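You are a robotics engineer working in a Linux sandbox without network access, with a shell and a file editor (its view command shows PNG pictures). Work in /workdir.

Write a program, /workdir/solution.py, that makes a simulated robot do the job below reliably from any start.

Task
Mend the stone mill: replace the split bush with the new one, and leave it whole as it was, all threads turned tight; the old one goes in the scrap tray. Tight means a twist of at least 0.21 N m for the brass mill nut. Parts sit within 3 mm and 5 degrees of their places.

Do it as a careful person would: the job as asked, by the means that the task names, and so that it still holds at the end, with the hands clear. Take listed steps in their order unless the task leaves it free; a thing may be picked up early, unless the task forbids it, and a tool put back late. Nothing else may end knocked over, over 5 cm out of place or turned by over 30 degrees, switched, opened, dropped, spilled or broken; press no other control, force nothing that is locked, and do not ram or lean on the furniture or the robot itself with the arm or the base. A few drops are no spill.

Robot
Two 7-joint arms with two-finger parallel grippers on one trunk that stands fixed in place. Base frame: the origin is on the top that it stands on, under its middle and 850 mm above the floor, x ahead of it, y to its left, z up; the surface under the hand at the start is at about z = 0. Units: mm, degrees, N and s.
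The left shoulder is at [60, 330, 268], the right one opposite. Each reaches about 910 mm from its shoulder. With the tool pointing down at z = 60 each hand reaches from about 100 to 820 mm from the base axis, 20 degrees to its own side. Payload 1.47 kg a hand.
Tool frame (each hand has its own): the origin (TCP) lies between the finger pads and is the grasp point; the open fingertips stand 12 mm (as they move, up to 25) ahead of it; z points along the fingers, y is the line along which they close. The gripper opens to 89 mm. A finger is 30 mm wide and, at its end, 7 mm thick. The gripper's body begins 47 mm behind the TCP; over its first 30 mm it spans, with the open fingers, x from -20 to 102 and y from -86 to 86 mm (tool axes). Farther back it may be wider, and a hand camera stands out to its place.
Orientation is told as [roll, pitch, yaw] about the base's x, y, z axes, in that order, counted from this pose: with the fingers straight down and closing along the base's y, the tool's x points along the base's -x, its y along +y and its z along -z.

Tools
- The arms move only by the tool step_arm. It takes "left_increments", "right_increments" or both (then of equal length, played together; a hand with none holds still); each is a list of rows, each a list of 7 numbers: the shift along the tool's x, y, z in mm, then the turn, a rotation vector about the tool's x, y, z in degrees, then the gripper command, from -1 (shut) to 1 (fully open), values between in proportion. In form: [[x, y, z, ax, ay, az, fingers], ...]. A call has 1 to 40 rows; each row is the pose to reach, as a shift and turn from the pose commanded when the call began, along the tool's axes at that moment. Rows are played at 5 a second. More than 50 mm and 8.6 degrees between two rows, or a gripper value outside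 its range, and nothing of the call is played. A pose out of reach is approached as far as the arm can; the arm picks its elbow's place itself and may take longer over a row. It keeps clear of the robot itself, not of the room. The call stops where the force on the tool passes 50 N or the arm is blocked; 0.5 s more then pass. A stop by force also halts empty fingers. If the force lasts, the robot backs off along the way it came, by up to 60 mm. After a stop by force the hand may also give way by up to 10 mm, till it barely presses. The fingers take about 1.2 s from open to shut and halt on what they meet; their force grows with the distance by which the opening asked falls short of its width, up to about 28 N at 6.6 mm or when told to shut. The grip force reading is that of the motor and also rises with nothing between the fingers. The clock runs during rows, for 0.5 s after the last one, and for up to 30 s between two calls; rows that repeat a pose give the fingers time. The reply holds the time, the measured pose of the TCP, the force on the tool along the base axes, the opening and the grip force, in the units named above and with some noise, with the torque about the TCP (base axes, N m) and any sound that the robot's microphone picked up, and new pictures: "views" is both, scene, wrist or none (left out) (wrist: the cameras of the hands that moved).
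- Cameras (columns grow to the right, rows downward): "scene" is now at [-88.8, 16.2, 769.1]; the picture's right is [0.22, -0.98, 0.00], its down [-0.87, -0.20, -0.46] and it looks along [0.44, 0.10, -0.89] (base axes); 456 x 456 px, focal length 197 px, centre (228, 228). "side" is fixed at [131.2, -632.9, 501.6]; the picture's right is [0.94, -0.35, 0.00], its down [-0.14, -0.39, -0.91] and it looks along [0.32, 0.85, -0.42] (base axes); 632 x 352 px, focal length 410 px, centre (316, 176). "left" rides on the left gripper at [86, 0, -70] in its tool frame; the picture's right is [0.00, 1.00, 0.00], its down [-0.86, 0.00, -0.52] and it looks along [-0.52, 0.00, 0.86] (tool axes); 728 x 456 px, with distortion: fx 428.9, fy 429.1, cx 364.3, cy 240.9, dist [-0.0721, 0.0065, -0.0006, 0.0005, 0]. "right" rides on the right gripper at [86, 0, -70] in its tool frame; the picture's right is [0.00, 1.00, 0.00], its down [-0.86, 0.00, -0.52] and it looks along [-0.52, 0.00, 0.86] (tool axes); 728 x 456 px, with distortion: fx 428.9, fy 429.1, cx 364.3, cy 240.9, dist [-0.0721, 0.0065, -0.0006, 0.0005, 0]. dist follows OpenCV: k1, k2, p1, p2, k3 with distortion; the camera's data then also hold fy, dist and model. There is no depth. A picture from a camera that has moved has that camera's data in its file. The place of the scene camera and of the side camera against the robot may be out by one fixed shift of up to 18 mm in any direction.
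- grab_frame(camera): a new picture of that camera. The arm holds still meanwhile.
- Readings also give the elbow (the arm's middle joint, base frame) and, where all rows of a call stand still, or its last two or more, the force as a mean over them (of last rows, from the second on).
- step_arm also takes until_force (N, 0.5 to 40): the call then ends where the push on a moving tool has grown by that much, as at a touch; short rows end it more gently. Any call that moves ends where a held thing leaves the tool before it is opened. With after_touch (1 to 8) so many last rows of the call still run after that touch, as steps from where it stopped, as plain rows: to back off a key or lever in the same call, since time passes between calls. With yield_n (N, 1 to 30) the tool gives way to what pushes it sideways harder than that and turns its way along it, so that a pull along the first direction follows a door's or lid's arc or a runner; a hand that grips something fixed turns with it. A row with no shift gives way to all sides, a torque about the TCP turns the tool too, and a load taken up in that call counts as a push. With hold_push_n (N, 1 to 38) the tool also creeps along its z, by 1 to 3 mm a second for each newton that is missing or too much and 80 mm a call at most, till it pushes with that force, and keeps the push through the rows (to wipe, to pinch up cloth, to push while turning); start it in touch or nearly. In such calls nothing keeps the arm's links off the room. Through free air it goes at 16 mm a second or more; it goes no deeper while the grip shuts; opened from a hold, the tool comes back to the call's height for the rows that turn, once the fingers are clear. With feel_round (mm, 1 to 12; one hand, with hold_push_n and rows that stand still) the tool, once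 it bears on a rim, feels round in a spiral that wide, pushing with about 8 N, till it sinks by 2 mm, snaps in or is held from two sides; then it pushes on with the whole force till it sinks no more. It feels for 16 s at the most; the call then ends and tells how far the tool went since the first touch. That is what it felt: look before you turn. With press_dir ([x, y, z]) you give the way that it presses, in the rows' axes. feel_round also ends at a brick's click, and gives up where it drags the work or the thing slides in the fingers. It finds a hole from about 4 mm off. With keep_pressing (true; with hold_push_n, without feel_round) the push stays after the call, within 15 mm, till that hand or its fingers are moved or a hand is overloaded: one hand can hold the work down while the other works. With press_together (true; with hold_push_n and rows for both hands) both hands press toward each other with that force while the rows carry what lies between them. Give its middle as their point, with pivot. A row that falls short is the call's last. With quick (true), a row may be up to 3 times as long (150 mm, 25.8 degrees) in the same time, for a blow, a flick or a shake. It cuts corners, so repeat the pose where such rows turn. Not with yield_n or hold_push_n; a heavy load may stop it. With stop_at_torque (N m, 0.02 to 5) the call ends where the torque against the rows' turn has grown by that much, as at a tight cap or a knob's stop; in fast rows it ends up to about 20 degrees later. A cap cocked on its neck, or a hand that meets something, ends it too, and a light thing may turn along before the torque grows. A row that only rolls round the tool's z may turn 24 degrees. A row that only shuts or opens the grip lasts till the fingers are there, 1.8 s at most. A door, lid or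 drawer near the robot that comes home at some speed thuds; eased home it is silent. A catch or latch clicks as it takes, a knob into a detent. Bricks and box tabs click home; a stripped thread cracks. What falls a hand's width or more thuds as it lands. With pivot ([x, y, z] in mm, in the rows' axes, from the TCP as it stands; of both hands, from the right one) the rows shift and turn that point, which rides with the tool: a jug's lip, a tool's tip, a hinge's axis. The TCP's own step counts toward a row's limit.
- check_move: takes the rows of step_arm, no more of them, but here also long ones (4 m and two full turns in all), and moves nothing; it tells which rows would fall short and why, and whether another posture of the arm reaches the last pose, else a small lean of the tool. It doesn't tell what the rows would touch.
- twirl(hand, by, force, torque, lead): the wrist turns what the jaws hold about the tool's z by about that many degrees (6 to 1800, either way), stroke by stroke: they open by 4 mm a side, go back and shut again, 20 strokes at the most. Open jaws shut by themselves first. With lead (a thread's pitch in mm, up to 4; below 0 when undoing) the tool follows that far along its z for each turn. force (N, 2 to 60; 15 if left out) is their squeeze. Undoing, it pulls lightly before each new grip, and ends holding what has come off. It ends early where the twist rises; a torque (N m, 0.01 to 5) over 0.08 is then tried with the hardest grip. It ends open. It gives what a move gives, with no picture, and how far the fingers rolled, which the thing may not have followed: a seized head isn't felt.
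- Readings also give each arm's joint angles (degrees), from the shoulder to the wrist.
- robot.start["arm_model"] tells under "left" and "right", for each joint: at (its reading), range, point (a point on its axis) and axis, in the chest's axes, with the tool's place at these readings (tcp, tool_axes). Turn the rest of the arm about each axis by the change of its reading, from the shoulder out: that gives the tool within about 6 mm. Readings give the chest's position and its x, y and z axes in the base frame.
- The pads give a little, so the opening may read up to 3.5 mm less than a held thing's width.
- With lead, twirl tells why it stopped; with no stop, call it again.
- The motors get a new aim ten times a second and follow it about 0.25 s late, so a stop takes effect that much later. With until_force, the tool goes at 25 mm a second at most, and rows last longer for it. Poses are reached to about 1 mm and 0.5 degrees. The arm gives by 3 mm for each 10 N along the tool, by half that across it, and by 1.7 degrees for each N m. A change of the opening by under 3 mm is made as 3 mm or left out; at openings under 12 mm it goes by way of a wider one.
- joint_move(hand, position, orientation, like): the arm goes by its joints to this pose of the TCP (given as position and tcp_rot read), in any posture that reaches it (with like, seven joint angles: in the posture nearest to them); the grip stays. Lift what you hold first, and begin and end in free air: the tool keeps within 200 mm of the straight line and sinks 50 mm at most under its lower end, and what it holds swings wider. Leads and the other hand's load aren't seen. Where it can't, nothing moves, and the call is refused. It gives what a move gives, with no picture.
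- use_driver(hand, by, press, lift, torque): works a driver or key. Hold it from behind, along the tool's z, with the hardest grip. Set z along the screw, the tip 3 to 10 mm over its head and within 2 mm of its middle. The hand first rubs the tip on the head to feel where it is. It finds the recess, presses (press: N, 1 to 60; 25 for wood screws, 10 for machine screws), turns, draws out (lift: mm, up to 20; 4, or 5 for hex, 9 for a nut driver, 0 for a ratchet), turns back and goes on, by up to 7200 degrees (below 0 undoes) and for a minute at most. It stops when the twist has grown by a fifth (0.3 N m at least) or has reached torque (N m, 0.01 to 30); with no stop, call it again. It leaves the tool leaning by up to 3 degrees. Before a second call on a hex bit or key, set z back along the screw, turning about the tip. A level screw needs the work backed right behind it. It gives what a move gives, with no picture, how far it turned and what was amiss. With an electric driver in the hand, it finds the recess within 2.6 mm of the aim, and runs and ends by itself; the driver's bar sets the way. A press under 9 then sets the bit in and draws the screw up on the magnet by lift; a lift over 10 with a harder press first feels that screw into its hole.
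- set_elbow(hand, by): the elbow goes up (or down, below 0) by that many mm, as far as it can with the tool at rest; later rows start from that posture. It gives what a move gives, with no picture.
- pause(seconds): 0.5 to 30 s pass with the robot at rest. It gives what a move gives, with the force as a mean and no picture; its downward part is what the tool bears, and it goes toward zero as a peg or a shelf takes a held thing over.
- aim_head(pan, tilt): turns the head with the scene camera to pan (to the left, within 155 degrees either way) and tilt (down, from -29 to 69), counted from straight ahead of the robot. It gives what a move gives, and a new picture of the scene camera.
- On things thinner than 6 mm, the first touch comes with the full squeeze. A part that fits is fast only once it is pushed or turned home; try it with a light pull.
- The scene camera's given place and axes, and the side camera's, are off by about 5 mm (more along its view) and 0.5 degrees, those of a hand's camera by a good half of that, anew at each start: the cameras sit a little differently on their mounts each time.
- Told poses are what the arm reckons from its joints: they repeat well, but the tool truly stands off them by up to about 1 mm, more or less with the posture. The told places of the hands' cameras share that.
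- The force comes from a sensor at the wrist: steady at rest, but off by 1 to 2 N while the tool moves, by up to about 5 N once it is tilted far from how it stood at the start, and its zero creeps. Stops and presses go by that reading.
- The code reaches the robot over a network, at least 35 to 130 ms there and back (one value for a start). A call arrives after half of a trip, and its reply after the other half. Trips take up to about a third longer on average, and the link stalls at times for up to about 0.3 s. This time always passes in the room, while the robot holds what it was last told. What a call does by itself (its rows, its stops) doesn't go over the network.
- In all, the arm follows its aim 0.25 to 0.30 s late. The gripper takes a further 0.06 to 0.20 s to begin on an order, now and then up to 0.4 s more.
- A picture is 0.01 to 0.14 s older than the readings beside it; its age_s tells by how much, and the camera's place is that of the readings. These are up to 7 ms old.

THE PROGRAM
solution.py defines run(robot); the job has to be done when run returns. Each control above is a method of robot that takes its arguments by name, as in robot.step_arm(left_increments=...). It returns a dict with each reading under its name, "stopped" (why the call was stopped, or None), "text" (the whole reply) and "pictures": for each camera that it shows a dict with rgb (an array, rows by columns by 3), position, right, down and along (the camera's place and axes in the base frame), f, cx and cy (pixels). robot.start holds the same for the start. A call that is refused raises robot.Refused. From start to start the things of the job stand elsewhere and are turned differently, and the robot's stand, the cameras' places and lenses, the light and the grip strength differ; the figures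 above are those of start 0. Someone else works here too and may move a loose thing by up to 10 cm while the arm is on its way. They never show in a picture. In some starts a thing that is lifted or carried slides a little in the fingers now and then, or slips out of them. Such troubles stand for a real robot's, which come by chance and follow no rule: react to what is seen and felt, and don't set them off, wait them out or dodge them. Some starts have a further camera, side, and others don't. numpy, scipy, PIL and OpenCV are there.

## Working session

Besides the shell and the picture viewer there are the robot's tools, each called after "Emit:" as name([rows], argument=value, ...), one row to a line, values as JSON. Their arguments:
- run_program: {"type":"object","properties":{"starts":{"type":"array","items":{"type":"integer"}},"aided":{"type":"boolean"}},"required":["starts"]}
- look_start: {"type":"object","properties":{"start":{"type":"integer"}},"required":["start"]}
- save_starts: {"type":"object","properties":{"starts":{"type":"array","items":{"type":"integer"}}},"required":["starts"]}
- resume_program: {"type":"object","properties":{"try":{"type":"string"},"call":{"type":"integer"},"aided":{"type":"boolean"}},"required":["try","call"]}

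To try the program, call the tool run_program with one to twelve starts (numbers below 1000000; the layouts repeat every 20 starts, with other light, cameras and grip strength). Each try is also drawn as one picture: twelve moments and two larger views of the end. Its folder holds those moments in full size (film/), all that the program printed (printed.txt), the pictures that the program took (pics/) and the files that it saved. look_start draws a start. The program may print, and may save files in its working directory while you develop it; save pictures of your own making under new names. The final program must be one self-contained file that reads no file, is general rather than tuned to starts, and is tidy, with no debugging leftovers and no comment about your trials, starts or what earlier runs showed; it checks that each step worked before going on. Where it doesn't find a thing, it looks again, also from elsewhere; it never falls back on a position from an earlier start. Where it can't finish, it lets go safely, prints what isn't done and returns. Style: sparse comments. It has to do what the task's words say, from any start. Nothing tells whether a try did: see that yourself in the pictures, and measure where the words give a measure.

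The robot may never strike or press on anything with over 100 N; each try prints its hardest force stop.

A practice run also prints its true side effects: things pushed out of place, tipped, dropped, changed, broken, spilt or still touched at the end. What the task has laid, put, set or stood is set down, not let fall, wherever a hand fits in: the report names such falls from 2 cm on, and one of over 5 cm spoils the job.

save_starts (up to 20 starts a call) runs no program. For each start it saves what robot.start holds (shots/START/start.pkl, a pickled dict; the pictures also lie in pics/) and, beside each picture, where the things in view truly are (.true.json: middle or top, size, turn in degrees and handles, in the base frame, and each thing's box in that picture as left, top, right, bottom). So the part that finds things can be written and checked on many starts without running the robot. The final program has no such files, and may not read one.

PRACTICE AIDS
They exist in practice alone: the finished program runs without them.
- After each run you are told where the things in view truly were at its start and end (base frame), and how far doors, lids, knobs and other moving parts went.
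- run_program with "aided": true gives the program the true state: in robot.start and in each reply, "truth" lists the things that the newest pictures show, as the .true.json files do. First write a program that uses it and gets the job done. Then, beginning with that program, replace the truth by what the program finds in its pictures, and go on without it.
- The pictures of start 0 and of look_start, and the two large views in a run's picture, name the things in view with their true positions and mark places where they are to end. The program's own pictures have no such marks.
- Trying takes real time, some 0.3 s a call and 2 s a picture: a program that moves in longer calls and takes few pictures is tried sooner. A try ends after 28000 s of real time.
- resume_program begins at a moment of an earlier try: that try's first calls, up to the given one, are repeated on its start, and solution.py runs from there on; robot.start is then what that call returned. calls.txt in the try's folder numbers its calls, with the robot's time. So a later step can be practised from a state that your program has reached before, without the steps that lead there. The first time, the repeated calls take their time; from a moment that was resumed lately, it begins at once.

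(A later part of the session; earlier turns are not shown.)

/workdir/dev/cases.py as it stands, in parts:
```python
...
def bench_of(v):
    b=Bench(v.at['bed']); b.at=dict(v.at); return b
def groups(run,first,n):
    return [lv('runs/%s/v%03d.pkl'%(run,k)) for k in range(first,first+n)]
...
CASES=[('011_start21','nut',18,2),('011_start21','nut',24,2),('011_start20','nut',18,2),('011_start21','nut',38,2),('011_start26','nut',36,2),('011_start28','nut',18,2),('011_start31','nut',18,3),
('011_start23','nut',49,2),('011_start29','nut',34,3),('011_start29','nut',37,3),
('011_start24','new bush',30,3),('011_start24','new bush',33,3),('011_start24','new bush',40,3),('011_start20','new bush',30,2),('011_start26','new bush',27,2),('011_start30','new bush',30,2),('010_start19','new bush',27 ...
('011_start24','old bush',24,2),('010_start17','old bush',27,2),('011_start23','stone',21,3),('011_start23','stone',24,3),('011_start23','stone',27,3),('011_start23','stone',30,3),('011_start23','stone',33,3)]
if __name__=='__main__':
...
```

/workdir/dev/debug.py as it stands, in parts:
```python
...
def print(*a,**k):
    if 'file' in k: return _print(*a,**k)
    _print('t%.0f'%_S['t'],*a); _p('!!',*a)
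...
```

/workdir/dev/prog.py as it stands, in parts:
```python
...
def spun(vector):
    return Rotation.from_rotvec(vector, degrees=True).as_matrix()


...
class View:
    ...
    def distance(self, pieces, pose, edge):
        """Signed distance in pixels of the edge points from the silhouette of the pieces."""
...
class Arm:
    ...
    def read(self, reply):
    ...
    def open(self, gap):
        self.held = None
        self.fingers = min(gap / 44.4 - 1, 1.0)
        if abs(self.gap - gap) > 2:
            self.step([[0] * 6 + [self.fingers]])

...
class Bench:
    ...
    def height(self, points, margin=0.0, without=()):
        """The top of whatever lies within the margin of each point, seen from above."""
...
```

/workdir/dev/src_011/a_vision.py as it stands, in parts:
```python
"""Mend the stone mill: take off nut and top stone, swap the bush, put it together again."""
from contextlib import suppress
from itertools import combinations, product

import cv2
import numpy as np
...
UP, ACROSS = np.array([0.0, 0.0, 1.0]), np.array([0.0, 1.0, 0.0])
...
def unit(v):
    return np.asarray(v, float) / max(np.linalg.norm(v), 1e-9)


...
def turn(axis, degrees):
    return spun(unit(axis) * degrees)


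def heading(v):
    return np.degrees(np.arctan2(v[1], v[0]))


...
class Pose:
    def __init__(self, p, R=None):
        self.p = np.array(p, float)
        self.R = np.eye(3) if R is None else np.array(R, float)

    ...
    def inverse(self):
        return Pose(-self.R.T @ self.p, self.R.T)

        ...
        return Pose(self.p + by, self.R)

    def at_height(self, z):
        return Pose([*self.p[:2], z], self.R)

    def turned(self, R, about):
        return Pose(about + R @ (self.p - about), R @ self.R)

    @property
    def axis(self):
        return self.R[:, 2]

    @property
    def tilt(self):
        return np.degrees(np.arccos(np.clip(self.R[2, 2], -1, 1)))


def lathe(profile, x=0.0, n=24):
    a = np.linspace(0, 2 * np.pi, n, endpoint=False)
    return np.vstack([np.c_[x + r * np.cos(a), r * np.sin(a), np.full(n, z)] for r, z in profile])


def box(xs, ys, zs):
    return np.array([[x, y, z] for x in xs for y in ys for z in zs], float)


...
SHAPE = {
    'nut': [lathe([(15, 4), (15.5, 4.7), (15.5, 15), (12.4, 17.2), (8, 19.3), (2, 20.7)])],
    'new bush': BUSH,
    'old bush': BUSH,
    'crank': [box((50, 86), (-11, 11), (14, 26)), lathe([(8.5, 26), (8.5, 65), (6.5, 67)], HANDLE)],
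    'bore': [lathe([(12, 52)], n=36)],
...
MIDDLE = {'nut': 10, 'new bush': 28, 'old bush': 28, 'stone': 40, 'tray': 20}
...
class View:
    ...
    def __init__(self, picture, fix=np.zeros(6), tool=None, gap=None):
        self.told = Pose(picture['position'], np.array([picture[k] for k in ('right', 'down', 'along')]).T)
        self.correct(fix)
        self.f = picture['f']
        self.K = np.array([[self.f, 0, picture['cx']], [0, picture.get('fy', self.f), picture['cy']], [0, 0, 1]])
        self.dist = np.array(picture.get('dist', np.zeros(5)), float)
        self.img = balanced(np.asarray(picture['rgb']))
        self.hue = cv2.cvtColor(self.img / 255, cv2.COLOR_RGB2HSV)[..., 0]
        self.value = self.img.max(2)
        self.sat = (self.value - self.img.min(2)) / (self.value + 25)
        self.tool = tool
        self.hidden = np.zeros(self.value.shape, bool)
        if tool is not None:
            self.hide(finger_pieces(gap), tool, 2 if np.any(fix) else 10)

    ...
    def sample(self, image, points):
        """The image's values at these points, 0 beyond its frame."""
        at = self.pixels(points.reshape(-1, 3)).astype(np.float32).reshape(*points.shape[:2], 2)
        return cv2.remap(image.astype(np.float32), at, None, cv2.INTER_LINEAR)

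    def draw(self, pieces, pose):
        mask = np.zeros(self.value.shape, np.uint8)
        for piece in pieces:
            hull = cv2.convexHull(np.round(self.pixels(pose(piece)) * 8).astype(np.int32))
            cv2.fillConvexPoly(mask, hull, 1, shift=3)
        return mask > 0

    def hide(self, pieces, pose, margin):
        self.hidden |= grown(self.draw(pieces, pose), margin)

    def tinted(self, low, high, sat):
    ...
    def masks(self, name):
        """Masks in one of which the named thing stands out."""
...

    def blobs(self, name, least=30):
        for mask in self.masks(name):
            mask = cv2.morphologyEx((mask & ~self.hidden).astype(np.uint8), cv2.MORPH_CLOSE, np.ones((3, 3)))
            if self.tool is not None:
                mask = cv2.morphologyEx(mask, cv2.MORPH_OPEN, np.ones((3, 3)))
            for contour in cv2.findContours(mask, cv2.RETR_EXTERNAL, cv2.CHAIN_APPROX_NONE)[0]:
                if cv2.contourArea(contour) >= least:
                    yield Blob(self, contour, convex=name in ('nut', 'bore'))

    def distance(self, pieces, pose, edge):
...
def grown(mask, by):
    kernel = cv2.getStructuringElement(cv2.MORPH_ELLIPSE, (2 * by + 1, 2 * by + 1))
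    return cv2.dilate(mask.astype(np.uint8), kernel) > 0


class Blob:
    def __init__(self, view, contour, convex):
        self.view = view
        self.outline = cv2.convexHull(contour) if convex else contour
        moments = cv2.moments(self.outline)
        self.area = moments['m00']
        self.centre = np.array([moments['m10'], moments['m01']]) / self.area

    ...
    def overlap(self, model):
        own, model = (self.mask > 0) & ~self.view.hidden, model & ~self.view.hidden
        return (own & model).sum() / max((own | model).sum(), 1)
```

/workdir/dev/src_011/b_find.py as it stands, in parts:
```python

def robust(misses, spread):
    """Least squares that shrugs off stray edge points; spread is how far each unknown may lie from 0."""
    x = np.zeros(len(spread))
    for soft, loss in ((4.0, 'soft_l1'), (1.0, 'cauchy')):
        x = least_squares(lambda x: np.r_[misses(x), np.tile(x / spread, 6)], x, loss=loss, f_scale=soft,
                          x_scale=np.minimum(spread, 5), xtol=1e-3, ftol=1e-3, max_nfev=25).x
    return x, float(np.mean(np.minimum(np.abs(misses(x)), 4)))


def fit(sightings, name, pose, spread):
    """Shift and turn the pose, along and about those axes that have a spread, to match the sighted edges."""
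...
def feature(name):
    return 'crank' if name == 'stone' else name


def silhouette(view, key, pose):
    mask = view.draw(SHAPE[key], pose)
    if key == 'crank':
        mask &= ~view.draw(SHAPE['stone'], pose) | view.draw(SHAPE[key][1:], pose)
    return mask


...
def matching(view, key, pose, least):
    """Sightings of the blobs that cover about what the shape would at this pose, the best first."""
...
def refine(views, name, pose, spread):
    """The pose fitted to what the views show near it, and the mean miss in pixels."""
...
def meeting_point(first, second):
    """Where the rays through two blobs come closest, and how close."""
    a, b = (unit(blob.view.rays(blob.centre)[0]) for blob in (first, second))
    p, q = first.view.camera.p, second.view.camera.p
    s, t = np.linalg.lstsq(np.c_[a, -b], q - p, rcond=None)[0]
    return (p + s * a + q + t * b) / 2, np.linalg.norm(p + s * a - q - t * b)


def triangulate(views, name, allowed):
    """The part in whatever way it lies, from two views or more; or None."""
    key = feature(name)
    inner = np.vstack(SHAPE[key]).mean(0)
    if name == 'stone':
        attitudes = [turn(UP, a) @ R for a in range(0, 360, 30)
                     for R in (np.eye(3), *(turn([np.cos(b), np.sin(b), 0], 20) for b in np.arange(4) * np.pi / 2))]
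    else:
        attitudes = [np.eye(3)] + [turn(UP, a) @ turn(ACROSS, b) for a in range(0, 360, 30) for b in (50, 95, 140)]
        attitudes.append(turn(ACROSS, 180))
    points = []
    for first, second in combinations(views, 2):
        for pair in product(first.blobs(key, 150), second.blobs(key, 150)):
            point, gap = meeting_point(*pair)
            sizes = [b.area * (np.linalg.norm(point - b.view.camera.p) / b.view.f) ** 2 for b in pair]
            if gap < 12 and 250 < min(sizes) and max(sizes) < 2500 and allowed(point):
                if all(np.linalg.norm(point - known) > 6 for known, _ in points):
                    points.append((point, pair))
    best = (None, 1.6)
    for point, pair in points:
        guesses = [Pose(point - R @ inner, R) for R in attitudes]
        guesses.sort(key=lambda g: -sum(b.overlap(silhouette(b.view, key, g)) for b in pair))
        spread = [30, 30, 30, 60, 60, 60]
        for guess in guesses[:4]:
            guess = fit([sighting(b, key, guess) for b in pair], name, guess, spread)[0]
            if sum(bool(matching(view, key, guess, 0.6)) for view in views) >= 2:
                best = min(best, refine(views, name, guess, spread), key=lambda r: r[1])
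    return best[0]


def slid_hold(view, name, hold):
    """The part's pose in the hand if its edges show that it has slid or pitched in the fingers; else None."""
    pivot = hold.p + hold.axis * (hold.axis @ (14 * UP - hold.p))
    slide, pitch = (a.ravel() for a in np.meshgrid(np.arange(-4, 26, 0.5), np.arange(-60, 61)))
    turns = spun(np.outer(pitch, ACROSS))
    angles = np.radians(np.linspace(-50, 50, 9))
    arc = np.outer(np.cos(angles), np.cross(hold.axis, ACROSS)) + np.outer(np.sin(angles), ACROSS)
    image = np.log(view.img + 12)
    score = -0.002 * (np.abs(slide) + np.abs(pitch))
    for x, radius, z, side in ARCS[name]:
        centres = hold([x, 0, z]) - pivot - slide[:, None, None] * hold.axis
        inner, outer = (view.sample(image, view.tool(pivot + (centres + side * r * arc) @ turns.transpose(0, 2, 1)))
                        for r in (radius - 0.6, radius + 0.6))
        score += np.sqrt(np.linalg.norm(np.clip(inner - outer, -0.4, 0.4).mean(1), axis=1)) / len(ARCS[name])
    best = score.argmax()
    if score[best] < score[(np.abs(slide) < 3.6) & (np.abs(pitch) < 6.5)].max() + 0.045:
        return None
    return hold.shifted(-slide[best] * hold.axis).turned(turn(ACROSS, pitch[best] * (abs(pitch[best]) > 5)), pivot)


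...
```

View /workdir/v1.png

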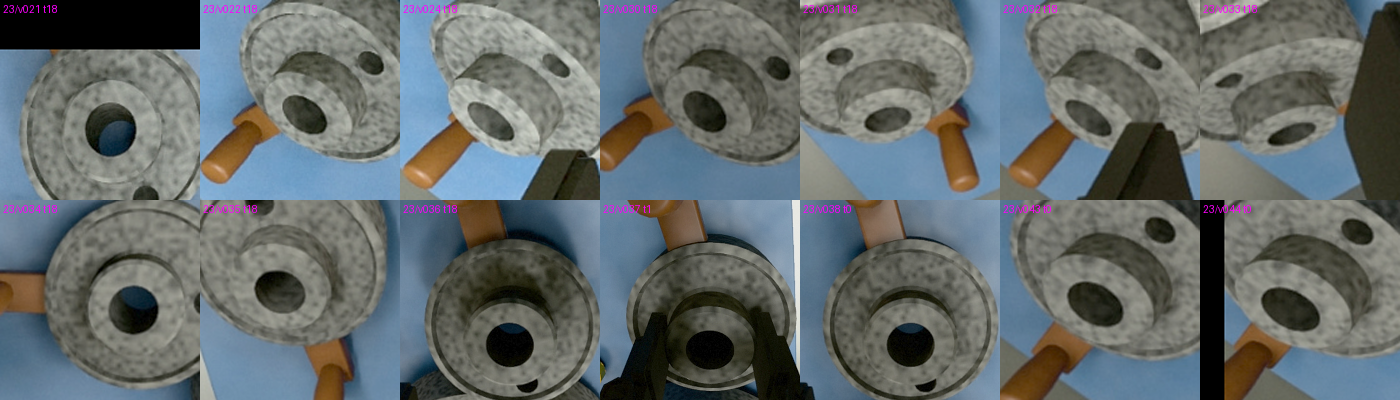

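```bash
cd /workdir && python3 - <<'E'
def sub(f,a,b):
    s=open(f).read(); assert s.count(a)==1,(f,a); open(f,'w').write(s.replace(a,b))
A='src/a_vision.py'; B='src/b_find.py'
sub(A,"from contextlib import suppress\n","from contextlib import suppress\nfrom copy import copy\nfrom functools import cached_property\n")
sub(A,"(8, 19.3), (2, 20.7)])],","(8, 19.3), (2, 20.7)]),\n            lathe([(6.2, 0), (6.2, 4)])],")
sub(A,"""        self.hidden = np.zeros(self.value.shape, bool)
""","""        self.hidden, self.known = np.zeros(self.value.shape, bool), {}
""")
sub(A,"""        self.hidden |= grown(self.draw(pieces, pose), margin)
""","""        self.hidden, self.known = self.hidden | grown(self.draw(pieces, pose), margin), {}

    def screened(self, height, point):
        \"\"\"A copy with all hidden that, going by the height function, stands between the camera and the point.\"\"\"
        rows, columns = self.hidden.shape
        pixels = box(range(0, columns, 3), range(0, rows, 3), [0])[:, :2].astype(int)
        rays, sight = self.rays(pixels), point - self.camera.p
        rays /= np.linalg.norm(rays, axis=1, keepdims=True)
        near = np.linalg.norm(np.cross(rays, sight), axis=1) < 55
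        points = self.camera.p + rays[near, None] * (np.linalg.norm(sight) - np.arange(5, 125, 3))[:, None]
        blocked = (height(points.reshape(-1, 3)).reshape(points.shape[:2]) > points[..., 2]).any(1)
        view, mask = copy(self), np.zeros_like(self.hidden)
        mask[tuple(pixels[near][blocked].T[::-1])] = True
        view.hidden, view.known = self.hidden | grown(mask, 2), {}
        return view
""")
sub(A,"""    def blobs(self, name, least=30):
        for mask in self.masks(name):
""","""    def blobs(self, name, least=30):
        if name not in self.known:
            self.known[name] = list(self.outlines(name))
        return [blob for blob in self.known[name] if blob.area >= least]

    def outlines(self, name):
        for mask in self.masks(name):
""")
sub(A,"""                if cv2.contourArea(contour) >= least:
                    yield Blob(self, contour, convex=name in ('nut', 'bore'))
""","""                if cv2.contourArea(contour) >= 6:
                    if name in ('nut', 'bore'):   # glints and light patches notch these
                        yield Blob(self, cv2.convexHull(contour))
                    if name != 'bore':
                        yield Blob(self, contour)
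""")
sub(A,"""    def __init__(self, view, contour, convex):
        self.view = view
        self.outline = cv2.convexHull(contour) if convex else contour
        moments = cv2.moments(self.outline)
""","""    def __init__(self, view, outline):
        self.view, self.outline = view, outline
        moments = cv2.moments(outline)
""")
sub(A,"""    @property
    def edge(self):""","""    @cached_property
    def edge(self):""")
s=open(B).read()
i=s.index('def triangulate'); j=s.index('def slid_hold')
s=s[:i]+'''def glimpses(views, name):
    """Points at which two views see something of the part's colour and about its size."""
    points = []
    for first, second in combinations(views, 2):
        for pair in product(first.blobs(feature(name), 150), second.blobs(feature(name), 150)):
            point, gap = meeting_point(*pair)
            sizes = [b.area * (np.linalg.norm(point - b.view.camera.p) / b.view.f) ** 2 for b in pair]
            if gap < 12 and 200 < min(sizes) and max(sizes) < 2500:
                if all(np.linalg.norm(point - known) > 10 for known in points):
                    points.append(point)
    return points


def agreement(views, key, pose):
    """How well the shape at this pose covers the best blob of each view, from 0 to 1."""
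    models = [silhouette(view, key, pose) & ~view.hidden for view in views]
    overlaps = [max((b.overlap(m) for b in v.blobs(key, m.sum() / 5)), default=0) for v, m in zip(views, models)]
    return np.average(overlaps, weights=[m.sum() + 1 for m in models])


def hole_shows(views, nut):
    """Above 0 if the views that face the nut's underside show its dark hole, below 0 if they show none."""
    votes = []
    for view in views:
        if unit(nut.p - view.camera.p) @ nut.axis > 0.5:
            hole, ring = (view.sample(view.value * ~view.hidden, nut(lathe([(r, 0)]))[None]) for r in (1.5, 9))
            if hole.min() > 0:
                votes.append(1 if hole.mean() < 0.7 * np.median(ring) else -1)
    return np.sign(sum(votes))


def pose_about(views, name, point):
    """The part's pose about that point in whatever way it lies, and a rating of it up to about 1."""
    key = feature(name)
    inner = np.vstack(SHAPE[key]).mean(0)
    if name == 'stone':
        attitudes = [turn(UP, a) @ R for a in range(0, 360, 30)
                     for R in (np.eye(3), *(turn([np.cos(b), np.sin(b), 0], 25) for b in np.arange(4) * np.pi / 2))]
    else:
        attitudes = [turn(UP, a) @ turn(ACROSS, b) for a in range(0, 360, 30) for b in (45, 90, 135)]
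        attitudes += [np.eye(3), turn(ACROSS, 180)]
    guesses = sorted((Pose(point - R @ inner, R) for R in attitudes), key=lambda g: -agreement(views, key, g))[:5]
    if name == 'nut':
        guesses += [g.turned(turn(g.R[:, 0], 180), point) for g in guesses] + [Pose(point - inner)]
    best, spread = (None, 0.0), [30, 30, 30, 60, 60, 60]
    for pose in guesses:
        for least in (0.2, 0.4):
            sightings = [s for view in views for s in matching(view, key, pose, least)[:1]]
            pose, miss = fit(sightings, name, pose, spread) if len(sightings) > 1 else (pose, np.inf)
        if name == 'stone' and miss < 3:
            pose, miss = refine(views, name, pose, spread)
        rating = agreement(views, key, pose) - miss / 10
        if name == 'nut':
            rating += 0.05 * hole_shows(views, pose) + 0.02 * (pose.tilt < 10)
        if DEBUG: DEBUG(pose, miss, agreement(views, key, pose), name == 'nut' and hole_shows(views, pose), rating)
        best = max(best, (pose, rating), key=lambda b: b[1])
    return best


'''+s[j:]
s=s.replace('\n\ndef robust','\nDEBUG=None\ndef robust')
open(B,'w').write(s)
E
dev/build.sh; cat > dev/tri.py <<'E'
from cases import *
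import prog,time
verbose=len(sys.argv)>2
for c in CASES:
    if len(sys.argv)>1 and not any(w in '%s %s %d'%c[:3] for w in sys.argv[1].split(',')): continue
    vs=groups(c[0],c[2],c[3]); name=c[1]; b=bench_of(vs[-1]); t=vs[-1].seen[name.split()[0]]; t0=time.time()
    rival={'nut':'new bush','new bush':'nut'}.get(name)
    if rival in b.at:
        for v in vs: v.hide(SHAPE[rival],b.at[rival],2)
    def show(p,miss,ag,h,r): print('      d%.1f t%.0f h%.0f miss %.2f ag %.3f hole %s r %.3f'%(np.linalg.norm(p(MIDDLE[name]*UP)-t[0]),p.tilt,heading(p.axis),miss,ag,h,r))
    prog.DEBUG=show if verbose else None
    pts=[p for p in glimpses(vs,name) if -10<p[2]<160 and b.board.inverse()(p)[1]>-150 and abs(b.board.inverse()(p)[0])<480]
    res=[pose_about([v.screened(lambda q:b.height(q,0,[name]),p) for v in vs],name,p) for p in pts]
    res=sorted([r for r in res if r[0]],key=lambda r:-r[1])
    print(c[0][4:],name,c[2],'true t%d:'%t[2],len(pts),'pts',' | '.join('d%.1f t%.0f r%.2f'%(np.linalg.norm(p(MIDDLE[name]*UP)-t[0]),p.tilt,r) for p,r in res[:3]),'%.0fs'%(time.time()-t0),flush=True)
E
python3 dev/tri.py
```

```text
start21 nut 18 true t0: 1 pts d1.3 t2 r0.97 2s
start21 nut 24 true t0: 1 pts d1.1 t3 r0.97 2s
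start20 nut 18 true t38: 1 pts d1.5 t39 r0.92 2s
start21 nut 38 true t85: 1 pts d1.0 t94 r0.87 2s
start26 nut 36 true t84: 1 pts d0.4 t80 r0.91 2s
start28 nut 18 true t38: 1 pts d1.7 t52 r0.84 3s
start31 nut 18 true t84: 4 pts d0.7 t85 r0.94 | d0.4 t84 r0.92 | d0.9 t84 r0.91 9s
start23 nut 49 true t0: 1 pts d1.8 t1 r0.93 2s
start29 nut 34 true t125: 0 pts  0s
start29 nut 37 true t125: 1 pts d1.4 t127 r0.92 3s
start24 new bush 30 true t96: 3 pts d1.1 t100 r0.90 | d1.1 t100 r0.90 | d2.2 t95 r0.90 4s
start24 new bush 33 true t96: 3 pts d1.0 t96 r0.89 | d1.0 t96 r0.89 4s
start24 new bush 40 true t96: 1 pts d1.7 t97 r0.88 2s
start20 new bush 30 true t77: 2 pts d1.0 t79 r0.91 2s
start26 new bush 27 true t0: 1 pts d2.2 t0 r0.91 1s
start30 new bush 30 true t61: 1 pts d1.8 t61 r0.92 1s
start19 new bush 27 true t0: 1 pts d2.1 t0 r0.91 1s
start24 old bush 24 true t0: 8 pts d1.7 t0 r0.90 | d1.7 t0 r0.90 | d222.3 t143 r0.46 18s
start17 old bush 27 true t0: 5 pts d2.1 t0 r0.89 | d2.1 t0 r0.89 | d159.1 t93 r0.43 8s
start23 stone 21 true t18: 0 pts  0s
start23 stone 24 true t18: 0 pts  0s
start23 stone 27 true t18: 0 pts  0s
start23 stone 30 true t18: 2 pts d21.7 t19 r0.67 | d21.7 t19 r0.67 5s
start23 stone 33 true t18: 1 pts  2s
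```

```bash
cd /workdir && python3 - <<'E'
s=open('dev/cases.py').read()
s=s.replace("('011_start23','stone',33,3)]","('011_start23','stone',33,3),('011_start22','stone',21,2),('011_start25','stone',31,2),('011_start27','stone',30,2),('011_start30','stone',21,2)]")
open('dev/cases.py','w').write(s)
E
python3 dev/tri.py "stone 33,22 stone,25 stone,27 stone,30 stone,23 stone 30" v; python3 dev/tri.py "21 nut 18,21 nut 38,26 nut,28 nut,29 nut 37" v | sort -u -s -k1,3 | head -0;  python3 dev/tri.py "21 nut 18,21 nut 38,26 nut,28 nut,29 nut 37" v | awk '!s[$1 $2]++'
```

```text
      d21.7 t19 h70 miss 0.73 ag 0.746 hole False r 0.673
      d53.7 t44 h90 miss inf ag 0.260 hole False r -inf
      d129.1 t25 h90 miss inf ag 0.556 hole False r -inf
      d126.2 t25 h60 miss inf ag 0.521 hole False r -inf
      d21.7 t19 h70 miss 0.73 ag 0.746 hole False r 0.673
      d13.5 t33 h82 miss inf ag 0.469 hole False r -inf
      d104.4 t25 h90 miss inf ag 0.436 hole False r -inf
      d58.1 t53 h88 miss inf ag 0.646 hole False r -inf
      d21.7 t19 h70 miss 0.73 ag 0.746 hole False r 0.673
      d100.4 t40 h-82 miss inf ag 0.345 hole False r -inf
start23 stone 30 true t18: 2 pts d21.7 t19 r0.67 | d21.7 t19 r0.67 5s
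      d24.4 t25 h79 miss inf ag 0.437 hole False r -inf
      d122.0 t25 h60 miss inf ag 0.531 hole False r -inf
      d24.4 t25 h79 miss inf ag 0.437 hole False r -inf
      d24.4 t25 h79 miss inf ag 0.437 hole False r -inf
      d124.6 t25 h90 miss inf ag 0.483 hole False r -inf
start23 stone 33 true t18: 1 pts  2s
      d19.5 t41 h53 miss 0.97 ag 0.860 hole False r 0.763
      d19.5 t41 h53 miss 0.97 ag 0.860 hole False r 0.763
      d19.5 t41 h53 miss 0.97 ag 0.860 hole False r 0.763
      d90.8 t49 h58 miss inf ag 0.591 hole False r -inf
      d137.3 t66 h71 miss inf ag 0.609 hole False r -inf
start22 stone 21 true t41: 1 pts d19.5 t41 r0.76 3s
      d18.9 t2 h108 miss 0.98 ag 0.838 hole False r 0.739
      d121.6 t25 h120 miss inf ag 0.630 hole False r -inf
      d128.7 t18 h122 miss inf ag 0.656 hole False r -inf
      d128.3 t25 h109 miss inf ag 0.724 hole False r -inf
      d18.9 t2 h108 miss 0.98 ag 0.838 hole False r 0.739
      d18.9 t2 h108 miss 0.98 ag 0.838 hole False r 0.739
      d18.9 t2 h108 miss 0.98 ag 0.838 hole False r 0.739
      d131.4 t25 h120 miss inf ag 0.692 hole False r -inf
      d18.9 t2 h108 miss 0.98 ag 0.838 hole False r 0.739
      d18.9 t2 h108 miss 0.98 ag 0.838 hole False r 0.739
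start25 stone 31 true t0: 2 pts d18.9 t2 r0.74 | d18.9 t2 r0.74 6s
      d19.9 t52 h32 miss 0.86 ag 0.889 hole False r 0.803
      d51.2 t30 h-55 miss inf ag 0.464 hole False r -inf
      d91.1 t18 h-47 miss inf ag 0.487 hole False r -inf
      d19.9 t52 h32 miss 0.86 ag 0.889 hole False r 0.803
      d19.9 t52 h32 miss 0.86 ag 0.889 hole False r 0.803
start27 stone 30 true t53: 1 pts d19.9 t52 r0.80 3s
      d126.8 t73 h88 miss inf ag 0.426 hole False r -inf
      d18.9 t13 h18 miss 0.87 ag 0.825 hole False r 0.738
      d18.9 t13 h18 miss 0.87 ag 0.825 hole False r 0.738
      d129.7 t29 h60 miss inf ag 0.654 hole False r -inf
      d18.9 t13 h18 miss 0.87 ag 0.825 hole False r 0.738
start30 stone 21 true t13: 1 pts d18.9 t13 r0.74 4s
      d1.4 t178 h-114 miss 0.35 ag 0.984 hole -1 r 0.899
      d1.4 t133 h-162 miss 0.52 ag 0.971 hole -1 r 0.869
      d1.3 t133 h-168 miss 0.55 ag 0.970 hole -1 r 0.864
      d1.2 t46 h15 miss 0.51 ag 0.973 hole 0 r 0.922
      d1.2 t45 h15 miss 0.51 ag 0.971 hole 0 r 0.920
      d1.3 t2 h39 miss 0.33 ag 0.980 hole 0 r 0.967
start21 nut 18 true t0: 1 pts d1.3 t2 r0.97 1s
      d1.2 t96 h-71 miss 0.68 ag 0.939 hole 0 r 0.871
      d1.7 t82 h109 miss 0.69 ag 0.934 hole 0 r 0.865
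      d1.0 t94 h-71 miss 0.67 ag 0.941 hole 0 r 0.874
      d1.6 t79 h109 miss 0.73 ag 0.929 hole 0 r 0.855
      d3.1 t124 h-78 miss 0.94 ag 0.900 hole -1 r 0.757
      d1.7 t80 h108 miss 0.74 ag 0.931 hole 0 r 0.858
      d0.4 t80 h146 miss 0.49 ag 0.957 hole 0 r 0.908
      d0.6 t99 h-34 miss 0.52 ag 0.954 hole 0 r 0.901
      d0.7 t99 h-34 miss 0.53 ag 0.954 hole 0 r 0.901
      d0.4 t79 h146 miss 0.49 ag 0.956 hole 0 r 0.907
start26 nut 36 true t84: 1 pts d0.4 t80 r0.91 2s
      d3.2 t117 h-86 miss 0.87 ag 0.887 hole 0 r 0.800
      d2.7 t137 h-105 miss 0.91 ag 0.883 hole 0 r 0.792
      d3.3 t117 h-85 miss 0.88 ag 0.890 hole 0 r 0.803
      d1.7 t52 h86 miss 0.68 ag 0.903 hole 0 r 0.835
      d4.5 t79 h99 miss 1.12 ag 0.844 hole 0 r 0.732
start28 nut 18 true t38: 1 pts d1.7 t52 r0.84 3s
      d1.3 t54 h112 miss 0.69 ag 0.958 hole 0 r 0.889
      d1.3 t55 h112 miss 0.69 ag 0.957 hole 0 r 0.889
      d1.4 t127 h-68 miss 0.82 ag 0.950 hole 1 r 0.918
start29 nut 37 true t125: 1 pts d1.4 t127 r0.92 3s
```

```bash
cd /workdir && cat > dev/nutshape.py <<'E'
from cases import *
import prog
sets=[]
for c in CASES:
    if c[1]!='nut' or c[:3] in (('011_start29','nut',34),): continue
    vs=groups(c[0],c[2],c[3]); b=bench_of(vs[-1]); t=vs[-1].seen['nut']; p=np.array(t[0],float)
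    vs=[v.screened(lambda q:b.height(q,0,['nut']),p) for v in vs]
    P,r=pose_about(vs,'nut',p)
    if abs(P.tilt-t[2])>abs(180-P.tilt-t[2]): P=P.turned(turn(P.R[:,0],180),P(10*UP))
    S=[]
    for v in vs:
        m=silhouette(v,'nut',P); bl=[x for x in v.blobs('nut',100)[1::2]]
        if bl:
            x=max(bl,key=lambda x:x.overlap(m))
            if x.overlap(m)>0.7 and len(x.edge)>15: S.append((v,'nut',x.edge))
    sets.append((c,t,P,S))
def shape(q):
    rb,z0,z1,r,d1,d2,top=q
    return [lathe([(r,z0),(r,z1),(0.8*r,z1+d1*(top-z1)),(0.5*r,z1+d2*(top-z1)),(1.5,top)]),lathe([(rb,0),(rb,z0)])]
def res(x):
    sh=shape(x[:7]); out=[]
    for k,(c,t,P,S) in enumerate(sets):
        y=x[8+5*k:13+5*k]; Q=P*Pose(y[:3],spun([y[3],y[4],0]))
        out+=[v.distance(sh,Q,e)-x[7] for v,_,e in S]
    return np.concatenate(out+[x[8:]/20,[x[7]*10]])
x0=np.r_[6.2,4,15,15.4,.4,.77,20.7,0,np.zeros(5*len(sets))]
r=least_squares(res,x0,loss='cauchy',f_scale=0.7,max_nfev=30); print(r.x[:8].round(2), np.mean(np.minimum(abs(res(x0)),4)),np.mean(np.minimum(abs(r.fun),4)))
prog.SHAPE['nut']=shape(r.x[:7])
for c,t,P,S in sets:
    o=[]
    for Q in (P,P.turned(turn(P.R[:,0],180),P(10*UP))):
        Q,m=fit(S,'nut',Q,[30,30,30,60,60,60]); o.append('t%.0f miss %.2f dz %.1f'%(Q.tilt,m,Q(10*UP)[2]-t[0][2]))
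    print(c[0],c[2],t[2],len(S),o)
E
python3 dev/nutshape.py
```

```text
[ 8.84  4.96 15.32 15.96  0.44  0.68 20.98 -0.03] 0.9155419752252298 0.5884074853879773
011_start21 18 0 2 ['t2 miss 0.38 dz -0.6', 't178 miss 0.39 dz -0.3']
011_start21 24 0 2 ['t2 miss 0.42 dz -0.3', 't178 miss 0.42 dz 0.0']
011_start20 18 38 2 ['t36 miss 0.52 dz -1.1', 't141 miss 0.57 dz -1.4']
011_start21 38 85 2 ['t83 miss 0.55 dz -0.1', 't98 miss 1.02 dz 1.0']
011_start26 36 84 2 ['t82 miss 1.14 dz 0.1', 't84 miss 1.80 dz 2.7']
011_start28 18 38 2 ['t40 miss 0.56 dz -2.6', 't140 miss 0.67 dz -4.2']
011_start31 18 84 2 ['t83 miss 0.34 dz -2.3', 't98 miss 0.36 dz -2.2']
011_start23 49 0 2 ['t1 miss 0.60 dz -0.2', 't179 miss 0.60 dz 0.1']
011_start29 37 125 2 ['t128 miss 0.56 dz -2.4', 't45 miss 0.79 dz -2.2']
```

```bash
cd /workdir && ls && wc -l src/* && cat dev/build.sh && cat src/a_vision.py
```

```text
dev
lst.py
m_scene.png
pics
runs
shots
solution.py
src
start0
v1.png
v2.png
  310 src/a_vision.py
  202 src/b_find.py
  162 src/c_arm.py
   92 src/d_bench.py
  348 src/e_hands.py
  273 src/f_job.py
 1387 total
#!/bin/sh
cd /workdir; cat src/[a-f]_*.py > dev/prog.py
if [ "$1" = final ]; then cp dev/prog.py solution.py; elif [ -n "$1" ]; then cat dev/prog.py dev/debug.py $2 > solution.py; fi
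"""Mend the stone mill: take off nut and top stone, swap the bush, put it together again."""
from contextlib import suppress
from copy import copy
from functools import cached_property
from itertools import combinations, product

import cv2
import numpy as np
from scipy.optimize import least_squares
from scipy.spatial.transform import Rotation

UP, ACROSS = np.array([0.0, 0.0, 1.0]), np.array([0.0, 1.0, 0.0])
SHOULDER = {'left': np.array([60.0, 330.0]), 'right': np.array([60.0, -330.0])}

# Heights above the table and sizes of the parts, in mm.
BOARD, TRAY_FLOOR, TRAY_RIM, BED_RIM, BED_TOP = 8.0, 12.0, 33.0, 55.6, 60.0
NUT_SEAT, THREAD_START, SPINDLE_TOP, HIGH = 116.0, 124.2, 128.0, 430.0
PITCH, HANDLE, RIM_RADIUS = 1.25, 75.5, 92.7


def unit(v):
    return np.asarray(v, float) / max(np.linalg.norm(v), 1e-9)


def wrap(angle):
    return (angle + 180) % 360 - 180


def spun(vector):
    return Rotation.from_rotvec(vector, degrees=True).as_matrix()


def turn(axis, degrees):
    return spun(unit(axis) * degrees)


def heading(v):
    return np.degrees(np.arctan2(v[1], v[0]))


def rotvec(R):
    return Rotation.from_matrix(R).as_rotvec(degrees=True)


def apart(a, b):
    """The level distance between two poses."""
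    return np.linalg.norm(a.p[:2] - b.p[:2])


def swing(a, b):
    """The least rotation that takes direction a to direction b."""
    axis = np.cross(a, b)
    angle = np.degrees(np.arctan2(np.linalg.norm(axis), np.dot(a, b)))
    return turn(axis if np.linalg.norm(axis) > 1e-9 else np.cross(a, [0.6, 0.8, 0.1]), angle)


class Pose:
    def __init__(self, p, R=None):
        self.p = np.array(p, float)
        self.R = np.eye(3) if R is None else np.array(R, float)

    def __call__(self, points):
        return np.asarray(points, float) @ self.R.T + self.p

    def __mul__(self, other):
        return Pose(self(other.p), self.R @ other.R)

    def inverse(self):
        return Pose(-self.R.T @ self.p, self.R.T)

    def shifted(self, by):
        return Pose(self.p + by, self.R)

    def at_height(self, z):
        return Pose([*self.p[:2], z], self.R)

    def turned(self, R, about):
        return Pose(about + R @ (self.p - about), R @ self.R)

    @property
    def axis(self):
        return self.R[:, 2]

    @property
    def tilt(self):
        return np.degrees(np.arccos(np.clip(self.R[2, 2], -1, 1)))


def lathe(profile, x=0.0, n=24):
    a = np.linspace(0, 2 * np.pi, n, endpoint=False)
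    return np.vstack([np.c_[x + r * np.cos(a), r * np.sin(a), np.full(n, z)] for r, z in profile])


def box(xs, ys, zs):
    return np.array([[x, y, z] for x in xs for y in ys for z in zs], float)


# Each shape is a list of convex pieces, with its origin in the middle of the part's foot.
BUSH = [lathe([(16.8, 0), (16.8, 2.8)]), lathe([(10.9, 2.8), (10.9, 53.2), (9.2, 56)])]
SHAPE = {
    'nut': [lathe([(15, 4), (15.5, 4.7), (15.5, 15), (12.4, 17.2), (8, 19.3), (2, 20.7)]),
            lathe([(6.2, 0), (6.2, 4)])],
    'new bush': BUSH,
    'old bush': BUSH,
    'crank': [box((50, 86), (-11, 11), (14, 26)), lathe([(8.5, 26), (8.5, 65), (6.5, 67)], HANDLE)],
    'bore': [lathe([(12, 52)], n=36)],
    'stone': [lathe([(50, 0), (50, 34)], n=48), lathe([(24, 34), (24, 52)])],
    'tray': [np.vstack([box((-50, 50), (-52, 52), (25,)), box((-42, 42), (-60, 60), (25,)),
                        box((-47, 47), (-57, 57), (0, 25))])],
}
# Arcs that the hand's camera sees on a held part: place along the part's x, radius, height, side.
BUSH_ARCS = [(0, 16.8, 0, 1), (0, 9.2, 56, -1), (0, 4.7, 56, 1), (0, 4.7, 56, -1)]
ARCS = {'nut': [(0, 15, 4, 1), (0, 15.5, 15, -1)], 'new bush': BUSH_ARCS, 'old bush': BUSH_ARCS,
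        'stone': [(0, 12, 53, 1), (0, 12, 53, -1), (0, 24, 53, -1), (HANDLE, 8.5, 66, -1)]}
MIDDLE = {'nut': 10, 'new bush': 28, 'old bush': 28, 'stone': 40, 'tray': 20}


def tip_reach(gap):
    """How far the fingertips stand ahead of the TCP at this opening."""
    return np.sqrt(55 ** 2 - (gap / 2 - 9) ** 2) - 30


def finger_pieces(gap):
    tip, y = tip_reach(gap), gap / 2
    return [box(xs, (side * y, side * (y + thick)), zs) for side in (-1, 1) for xs, thick, zs in (
        ((-15, 15), 8, (tip, -40)), ((-16, 16), 16, (tip - 18, -40)), ((-18, 20), 40, (tip - 42, -50)))]


def balanced(rgb):
    """The picture with the colour cast of its grey things taken out at each level of brightness."""
    img = cv2.GaussianBlur(rgb.astype(np.float32), (0, 0), 0.8)
    sample = img[::3, ::3].reshape(-1, 3)
    spread = (sample.max(1) - sample.min(1)) / (sample.max(1) + 40)
    bluish = sample[:, 2] > 1.12 * sample[:, 0] + 6
    grey = sample[(spread < 0.36) & ~bluish]
    levels, casts = [0.0], [np.zeros(2)]
    for low, high in ((6, 20), (20, 45), (45, 80), (80, 130), (130, 190), (190, 240)):
        some = grey[(grey[:, 1] >= low) & (grey[:, 1] < high)]
        if len(some) > 150:
            levels.append(np.median(some[:, 1]))
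            casts.append(np.median(some[:, [0, 2]] - some[:, [1]], axis=0))
    for channel, cast in zip((0, 2), np.array(casts).T):
        img[..., channel] -= np.interp(img[..., 1], levels, cast)
    return np.clip(img, 0, 255)


class View:
    """A picture with its camera, corrected by fix (shift and turn in the camera's axes)."""

    def __init__(self, picture, fix=np.zeros(6), tool=None, gap=None):
        self.told = Pose(picture['position'], np.array([picture[k] for k in ('right', 'down', 'along')]).T)
        self.correct(fix)
        self.f = picture['f']
        self.K = np.array([[self.f, 0, picture['cx']], [0, picture.get('fy', self.f), picture['cy']], [0, 0, 1]])
        self.dist = np.array(picture.get('dist', np.zeros(5)), float)
        self.img = balanced(np.asarray(picture['rgb']))
        self.hue = cv2.cvtColor(self.img / 255, cv2.COLOR_RGB2HSV)[..., 0]
        self.value = self.img.max(2)
        self.sat = (self.value - self.img.min(2)) / (self.value + 25)
        self.tool = tool
        self.hidden, self.known = np.zeros(self.value.shape, bool), {}
        if tool is not None:
            self.hide(finger_pieces(gap), tool, 2 if np.any(fix) else 10)

    def correct(self, fix):
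        self.camera = self.told * Pose(fix[:3], spun(fix[3:]))

    def flat(self, points):
        q = (np.atleast_2d(points) - self.camera.p) @ self.camera.R
        return q[:, :2] / np.maximum(q[:, 2:], 5.0)

    def pixels(self, points):
        q = np.clip(self.flat(points), -1.6, 1.6)
        return cv2.projectPoints(np.c_[q, np.ones(len(q))], np.zeros(3), np.zeros(3), self.K, self.dist)[0][:, 0]

    def undistort(self, pixels):
        return cv2.undistortPoints(np.array(pixels, float).reshape(-1, 1, 2), self.K, self.dist)[:, 0]

    def rays(self, pixels):
        flat = self.undistort(pixels)
        return np.c_[flat, np.ones(len(flat))] @ self.camera.R.T

    def on_plane(self, pixels, z):
        rays = self.rays(pixels)
        return self.camera.p + rays * (z - self.camera.p[2]) / np.minimum(rays[:, 2:], -0.05)

    def sample(self, image, points):
        """The image's values at these points, 0 beyond its frame."""
        at = self.pixels(points.reshape(-1, 3)).astype(np.float32).reshape(*points.shape[:2], 2)
        return cv2.remap(image.astype(np.float32), at, None, cv2.INTER_LINEAR)

    def draw(self, pieces, pose):
        mask = np.zeros(self.value.shape, np.uint8)
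        for piece in pieces:
            hull = cv2.convexHull(np.round(self.pixels(pose(piece)) * 8).astype(np.int32))
            cv2.fillConvexPoly(mask, hull, 1, shift=3)
        return mask > 0

    def hide(self, pieces, pose, margin):
        self.hidden, self.known = self.hidden | grown(self.draw(pieces, pose), margin), {}

    def screened(self, height, point):
        """A copy with all hidden that, going by the height function, stands between the camera and the point."""
        rows, columns = self.hidden.shape
        pixels = box(range(0, columns, 3), range(0, rows, 3), [0])[:, :2].astype(int)
        rays, sight = self.rays(pixels), point - self.camera.p
        rays /= np.linalg.norm(rays, axis=1, keepdims=True)
        near = np.linalg.norm(np.cross(rays, sight), axis=1) < 55
        points = self.camera.p + rays[near, None] * (np.linalg.norm(sight) - np.arange(5, 125, 3))[:, None]
        blocked = (height(points.reshape(-1, 3)).reshape(points.shape[:2]) > points[..., 2]).any(1)
        view, mask = copy(self), np.zeros_like(self.hidden)
        mask[tuple(pixels[near][blocked].T[::-1])] = True
        view.hidden, view.known = self.hidden | grown(mask, 2), {}
        return view

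    def tinted(self, low, high, sat):
        return ((self.hue - low) % 360 <= high - low) & (self.sat > sat)

    @property
    def blue(self):
        return self.tinted(190, 245, 0.13)

    def masks(self, name):
        """Masks in one of which the named thing stands out."""
        if name == 'nut':
            return [self.tinted(28, 85, 0.42), self.tinted(38, 85, 0.35), self.tinted(30, 150, 0.24)]
        if name == 'new bush':
            return [self.tinted(22, 60, sat) for sat in (0.42, 0.28)]
        if name == 'crank':
            return [self.tinted(5, 31, sat) for sat in (0.2, 0.35)]
        if name == 'tray':
            return [self.tinted(-20, 12, 0.25)]
        return [(self.value < level) & ~self.tinted(190, 245, 0.2) for level in (16, 26, 40, 58, 80)]

    def blobs(self, name, least=30):
        if name not in self.known:
            self.known[name] = list(self.outlines(name))
        return [blob for blob in self.known[name] if blob.area >= least]

    def outlines(self, name):
        for mask in self.masks(name):
            mask = cv2.morphologyEx((mask & ~self.hidden).astype(np.uint8), cv2.MORPH_CLOSE, np.ones((3, 3)))
            if self.tool is not None:
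                mask = cv2.morphologyEx(mask, cv2.MORPH_OPEN, np.ones((3, 3)))
            for contour in cv2.findContours(mask, cv2.RETR_EXTERNAL, cv2.CHAIN_APPROX_NONE)[0]:
                if cv2.contourArea(contour) >= 6:
                    if name in ('nut', 'bore'):   # glints and light patches notch these
                        yield Blob(self, cv2.convexHull(contour))
                    if name != 'bore':
                        yield Blob(self, contour)

    def distance(self, pieces, pose, edge):
        """Signed distance in pixels of the edge points from the silhouette of the pieces."""
        each = []
        for piece in pieces:
            corners = self.flat(pose(piece))
            hull = corners[cv2.convexHull(corners.astype(np.float32), returnPoints=False)[:, 0]]
            side = np.roll(hull, -1, 0) - hull
            normal = np.c_[side[:, 1], -side[:, 0]] / np.maximum(np.hypot(*side.T), 1e-12)[:, None]
            each.append((edge @ normal.T - (normal * hull).sum(1)).max(1))
        return np.min(each, 0) * self.f + 0.8

    def rim_centre(self, guess, reach):
        """The mill's axis from the inner edge of the bed's rim, dark within and light without; or None."""
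        half = int(RIM_RADIUS + reach + 4)
        x, y = np.meshgrid(*[np.arange(-half, half + 1.0)] * 2)
        plane = np.dstack([guess[0] + x, guess[1] + y, np.full(x.shape, BED_RIM)])
        grey = cv2.GaussianBlur(np.log(self.sample(self.img.mean(2), plane) + 10), (0, 0), 0.8)
        seen = ~grown(self.sample(~self.hidden, plane) < 0.99, 3)
        r = np.hypot(x, y) + 1e-9
        ring = np.exp(-(r - RIM_RADIUS) ** 2 / 0.8)
        core = (slice(reach, -reach),) * 2
        score = sum(cv2.filter2D(np.clip(slope, -0.3, 0.3) * seen, -1, (ring * d / r / ring.sum())[core])
                    for slope, d in zip(np.gradient(grey), (y, x)))
        score = score[half - reach:half + reach + 1, half - reach:half + reach + 1]
        i, j = np.unravel_index(score.argmax(), score.shape)
        if score[i, j] < 0.05 or not (0 < i < 2 * reach and 0 < j < 2 * reach):
            return None
        peak = [(c - a) / (4 * b - 2 * a - 2 * c) for a, b, c in (score[i, j - 1:j + 2], score[i - 1:i + 2, j])]
        return guess[:2] + [j - reach, i - reach] + peak


def grown(mask, by):
    kernel = cv2.getStructuringElement(cv2.MORPH_ELLIPSE, (2 * by + 1, 2 * by + 1))
    return cv2.dilate(mask.astype(np.uint8), kernel) > 0


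class Blob:
    def __init__(self, view, outline):
        self.view, self.outline = view, outline
        moments = cv2.moments(outline)
        self.area = moments['m00']
        self.centre = np.array([moments['m10'], moments['m01']]) / self.area

    @property
    def mask(self):
        return cv2.drawContours(np.zeros(self.view.value.shape, np.uint8), [self.outline], 0, 1, -1)

    @cached_property
    def edge(self):
        """Points of the outline that border neither on the picture's frame nor on what is hidden."""
        pixels = cv2.findContours(self.mask, cv2.RETR_EXTERNAL, cv2.CHAIN_APPROX_NONE)[0][0][:, 0]
        bad = grown(self.view.hidden, 3)
        bad[:3] = bad[-3:] = bad[:, :3] = bad[:, -3:] = True
        pixels = pixels[~bad[pixels[:, 1], pixels[:, 0]]]
        return self.view.undistort(pixels[::len(pixels) // 150 + 1]) if len(pixels) else np.zeros((0, 2))

    def overlap(self, model):
        own, model = (self.mask > 0) & ~self.view.hidden, model & ~self.view.hidden
        return (own & model).sum() / max((own | model).sum(), 1)
```

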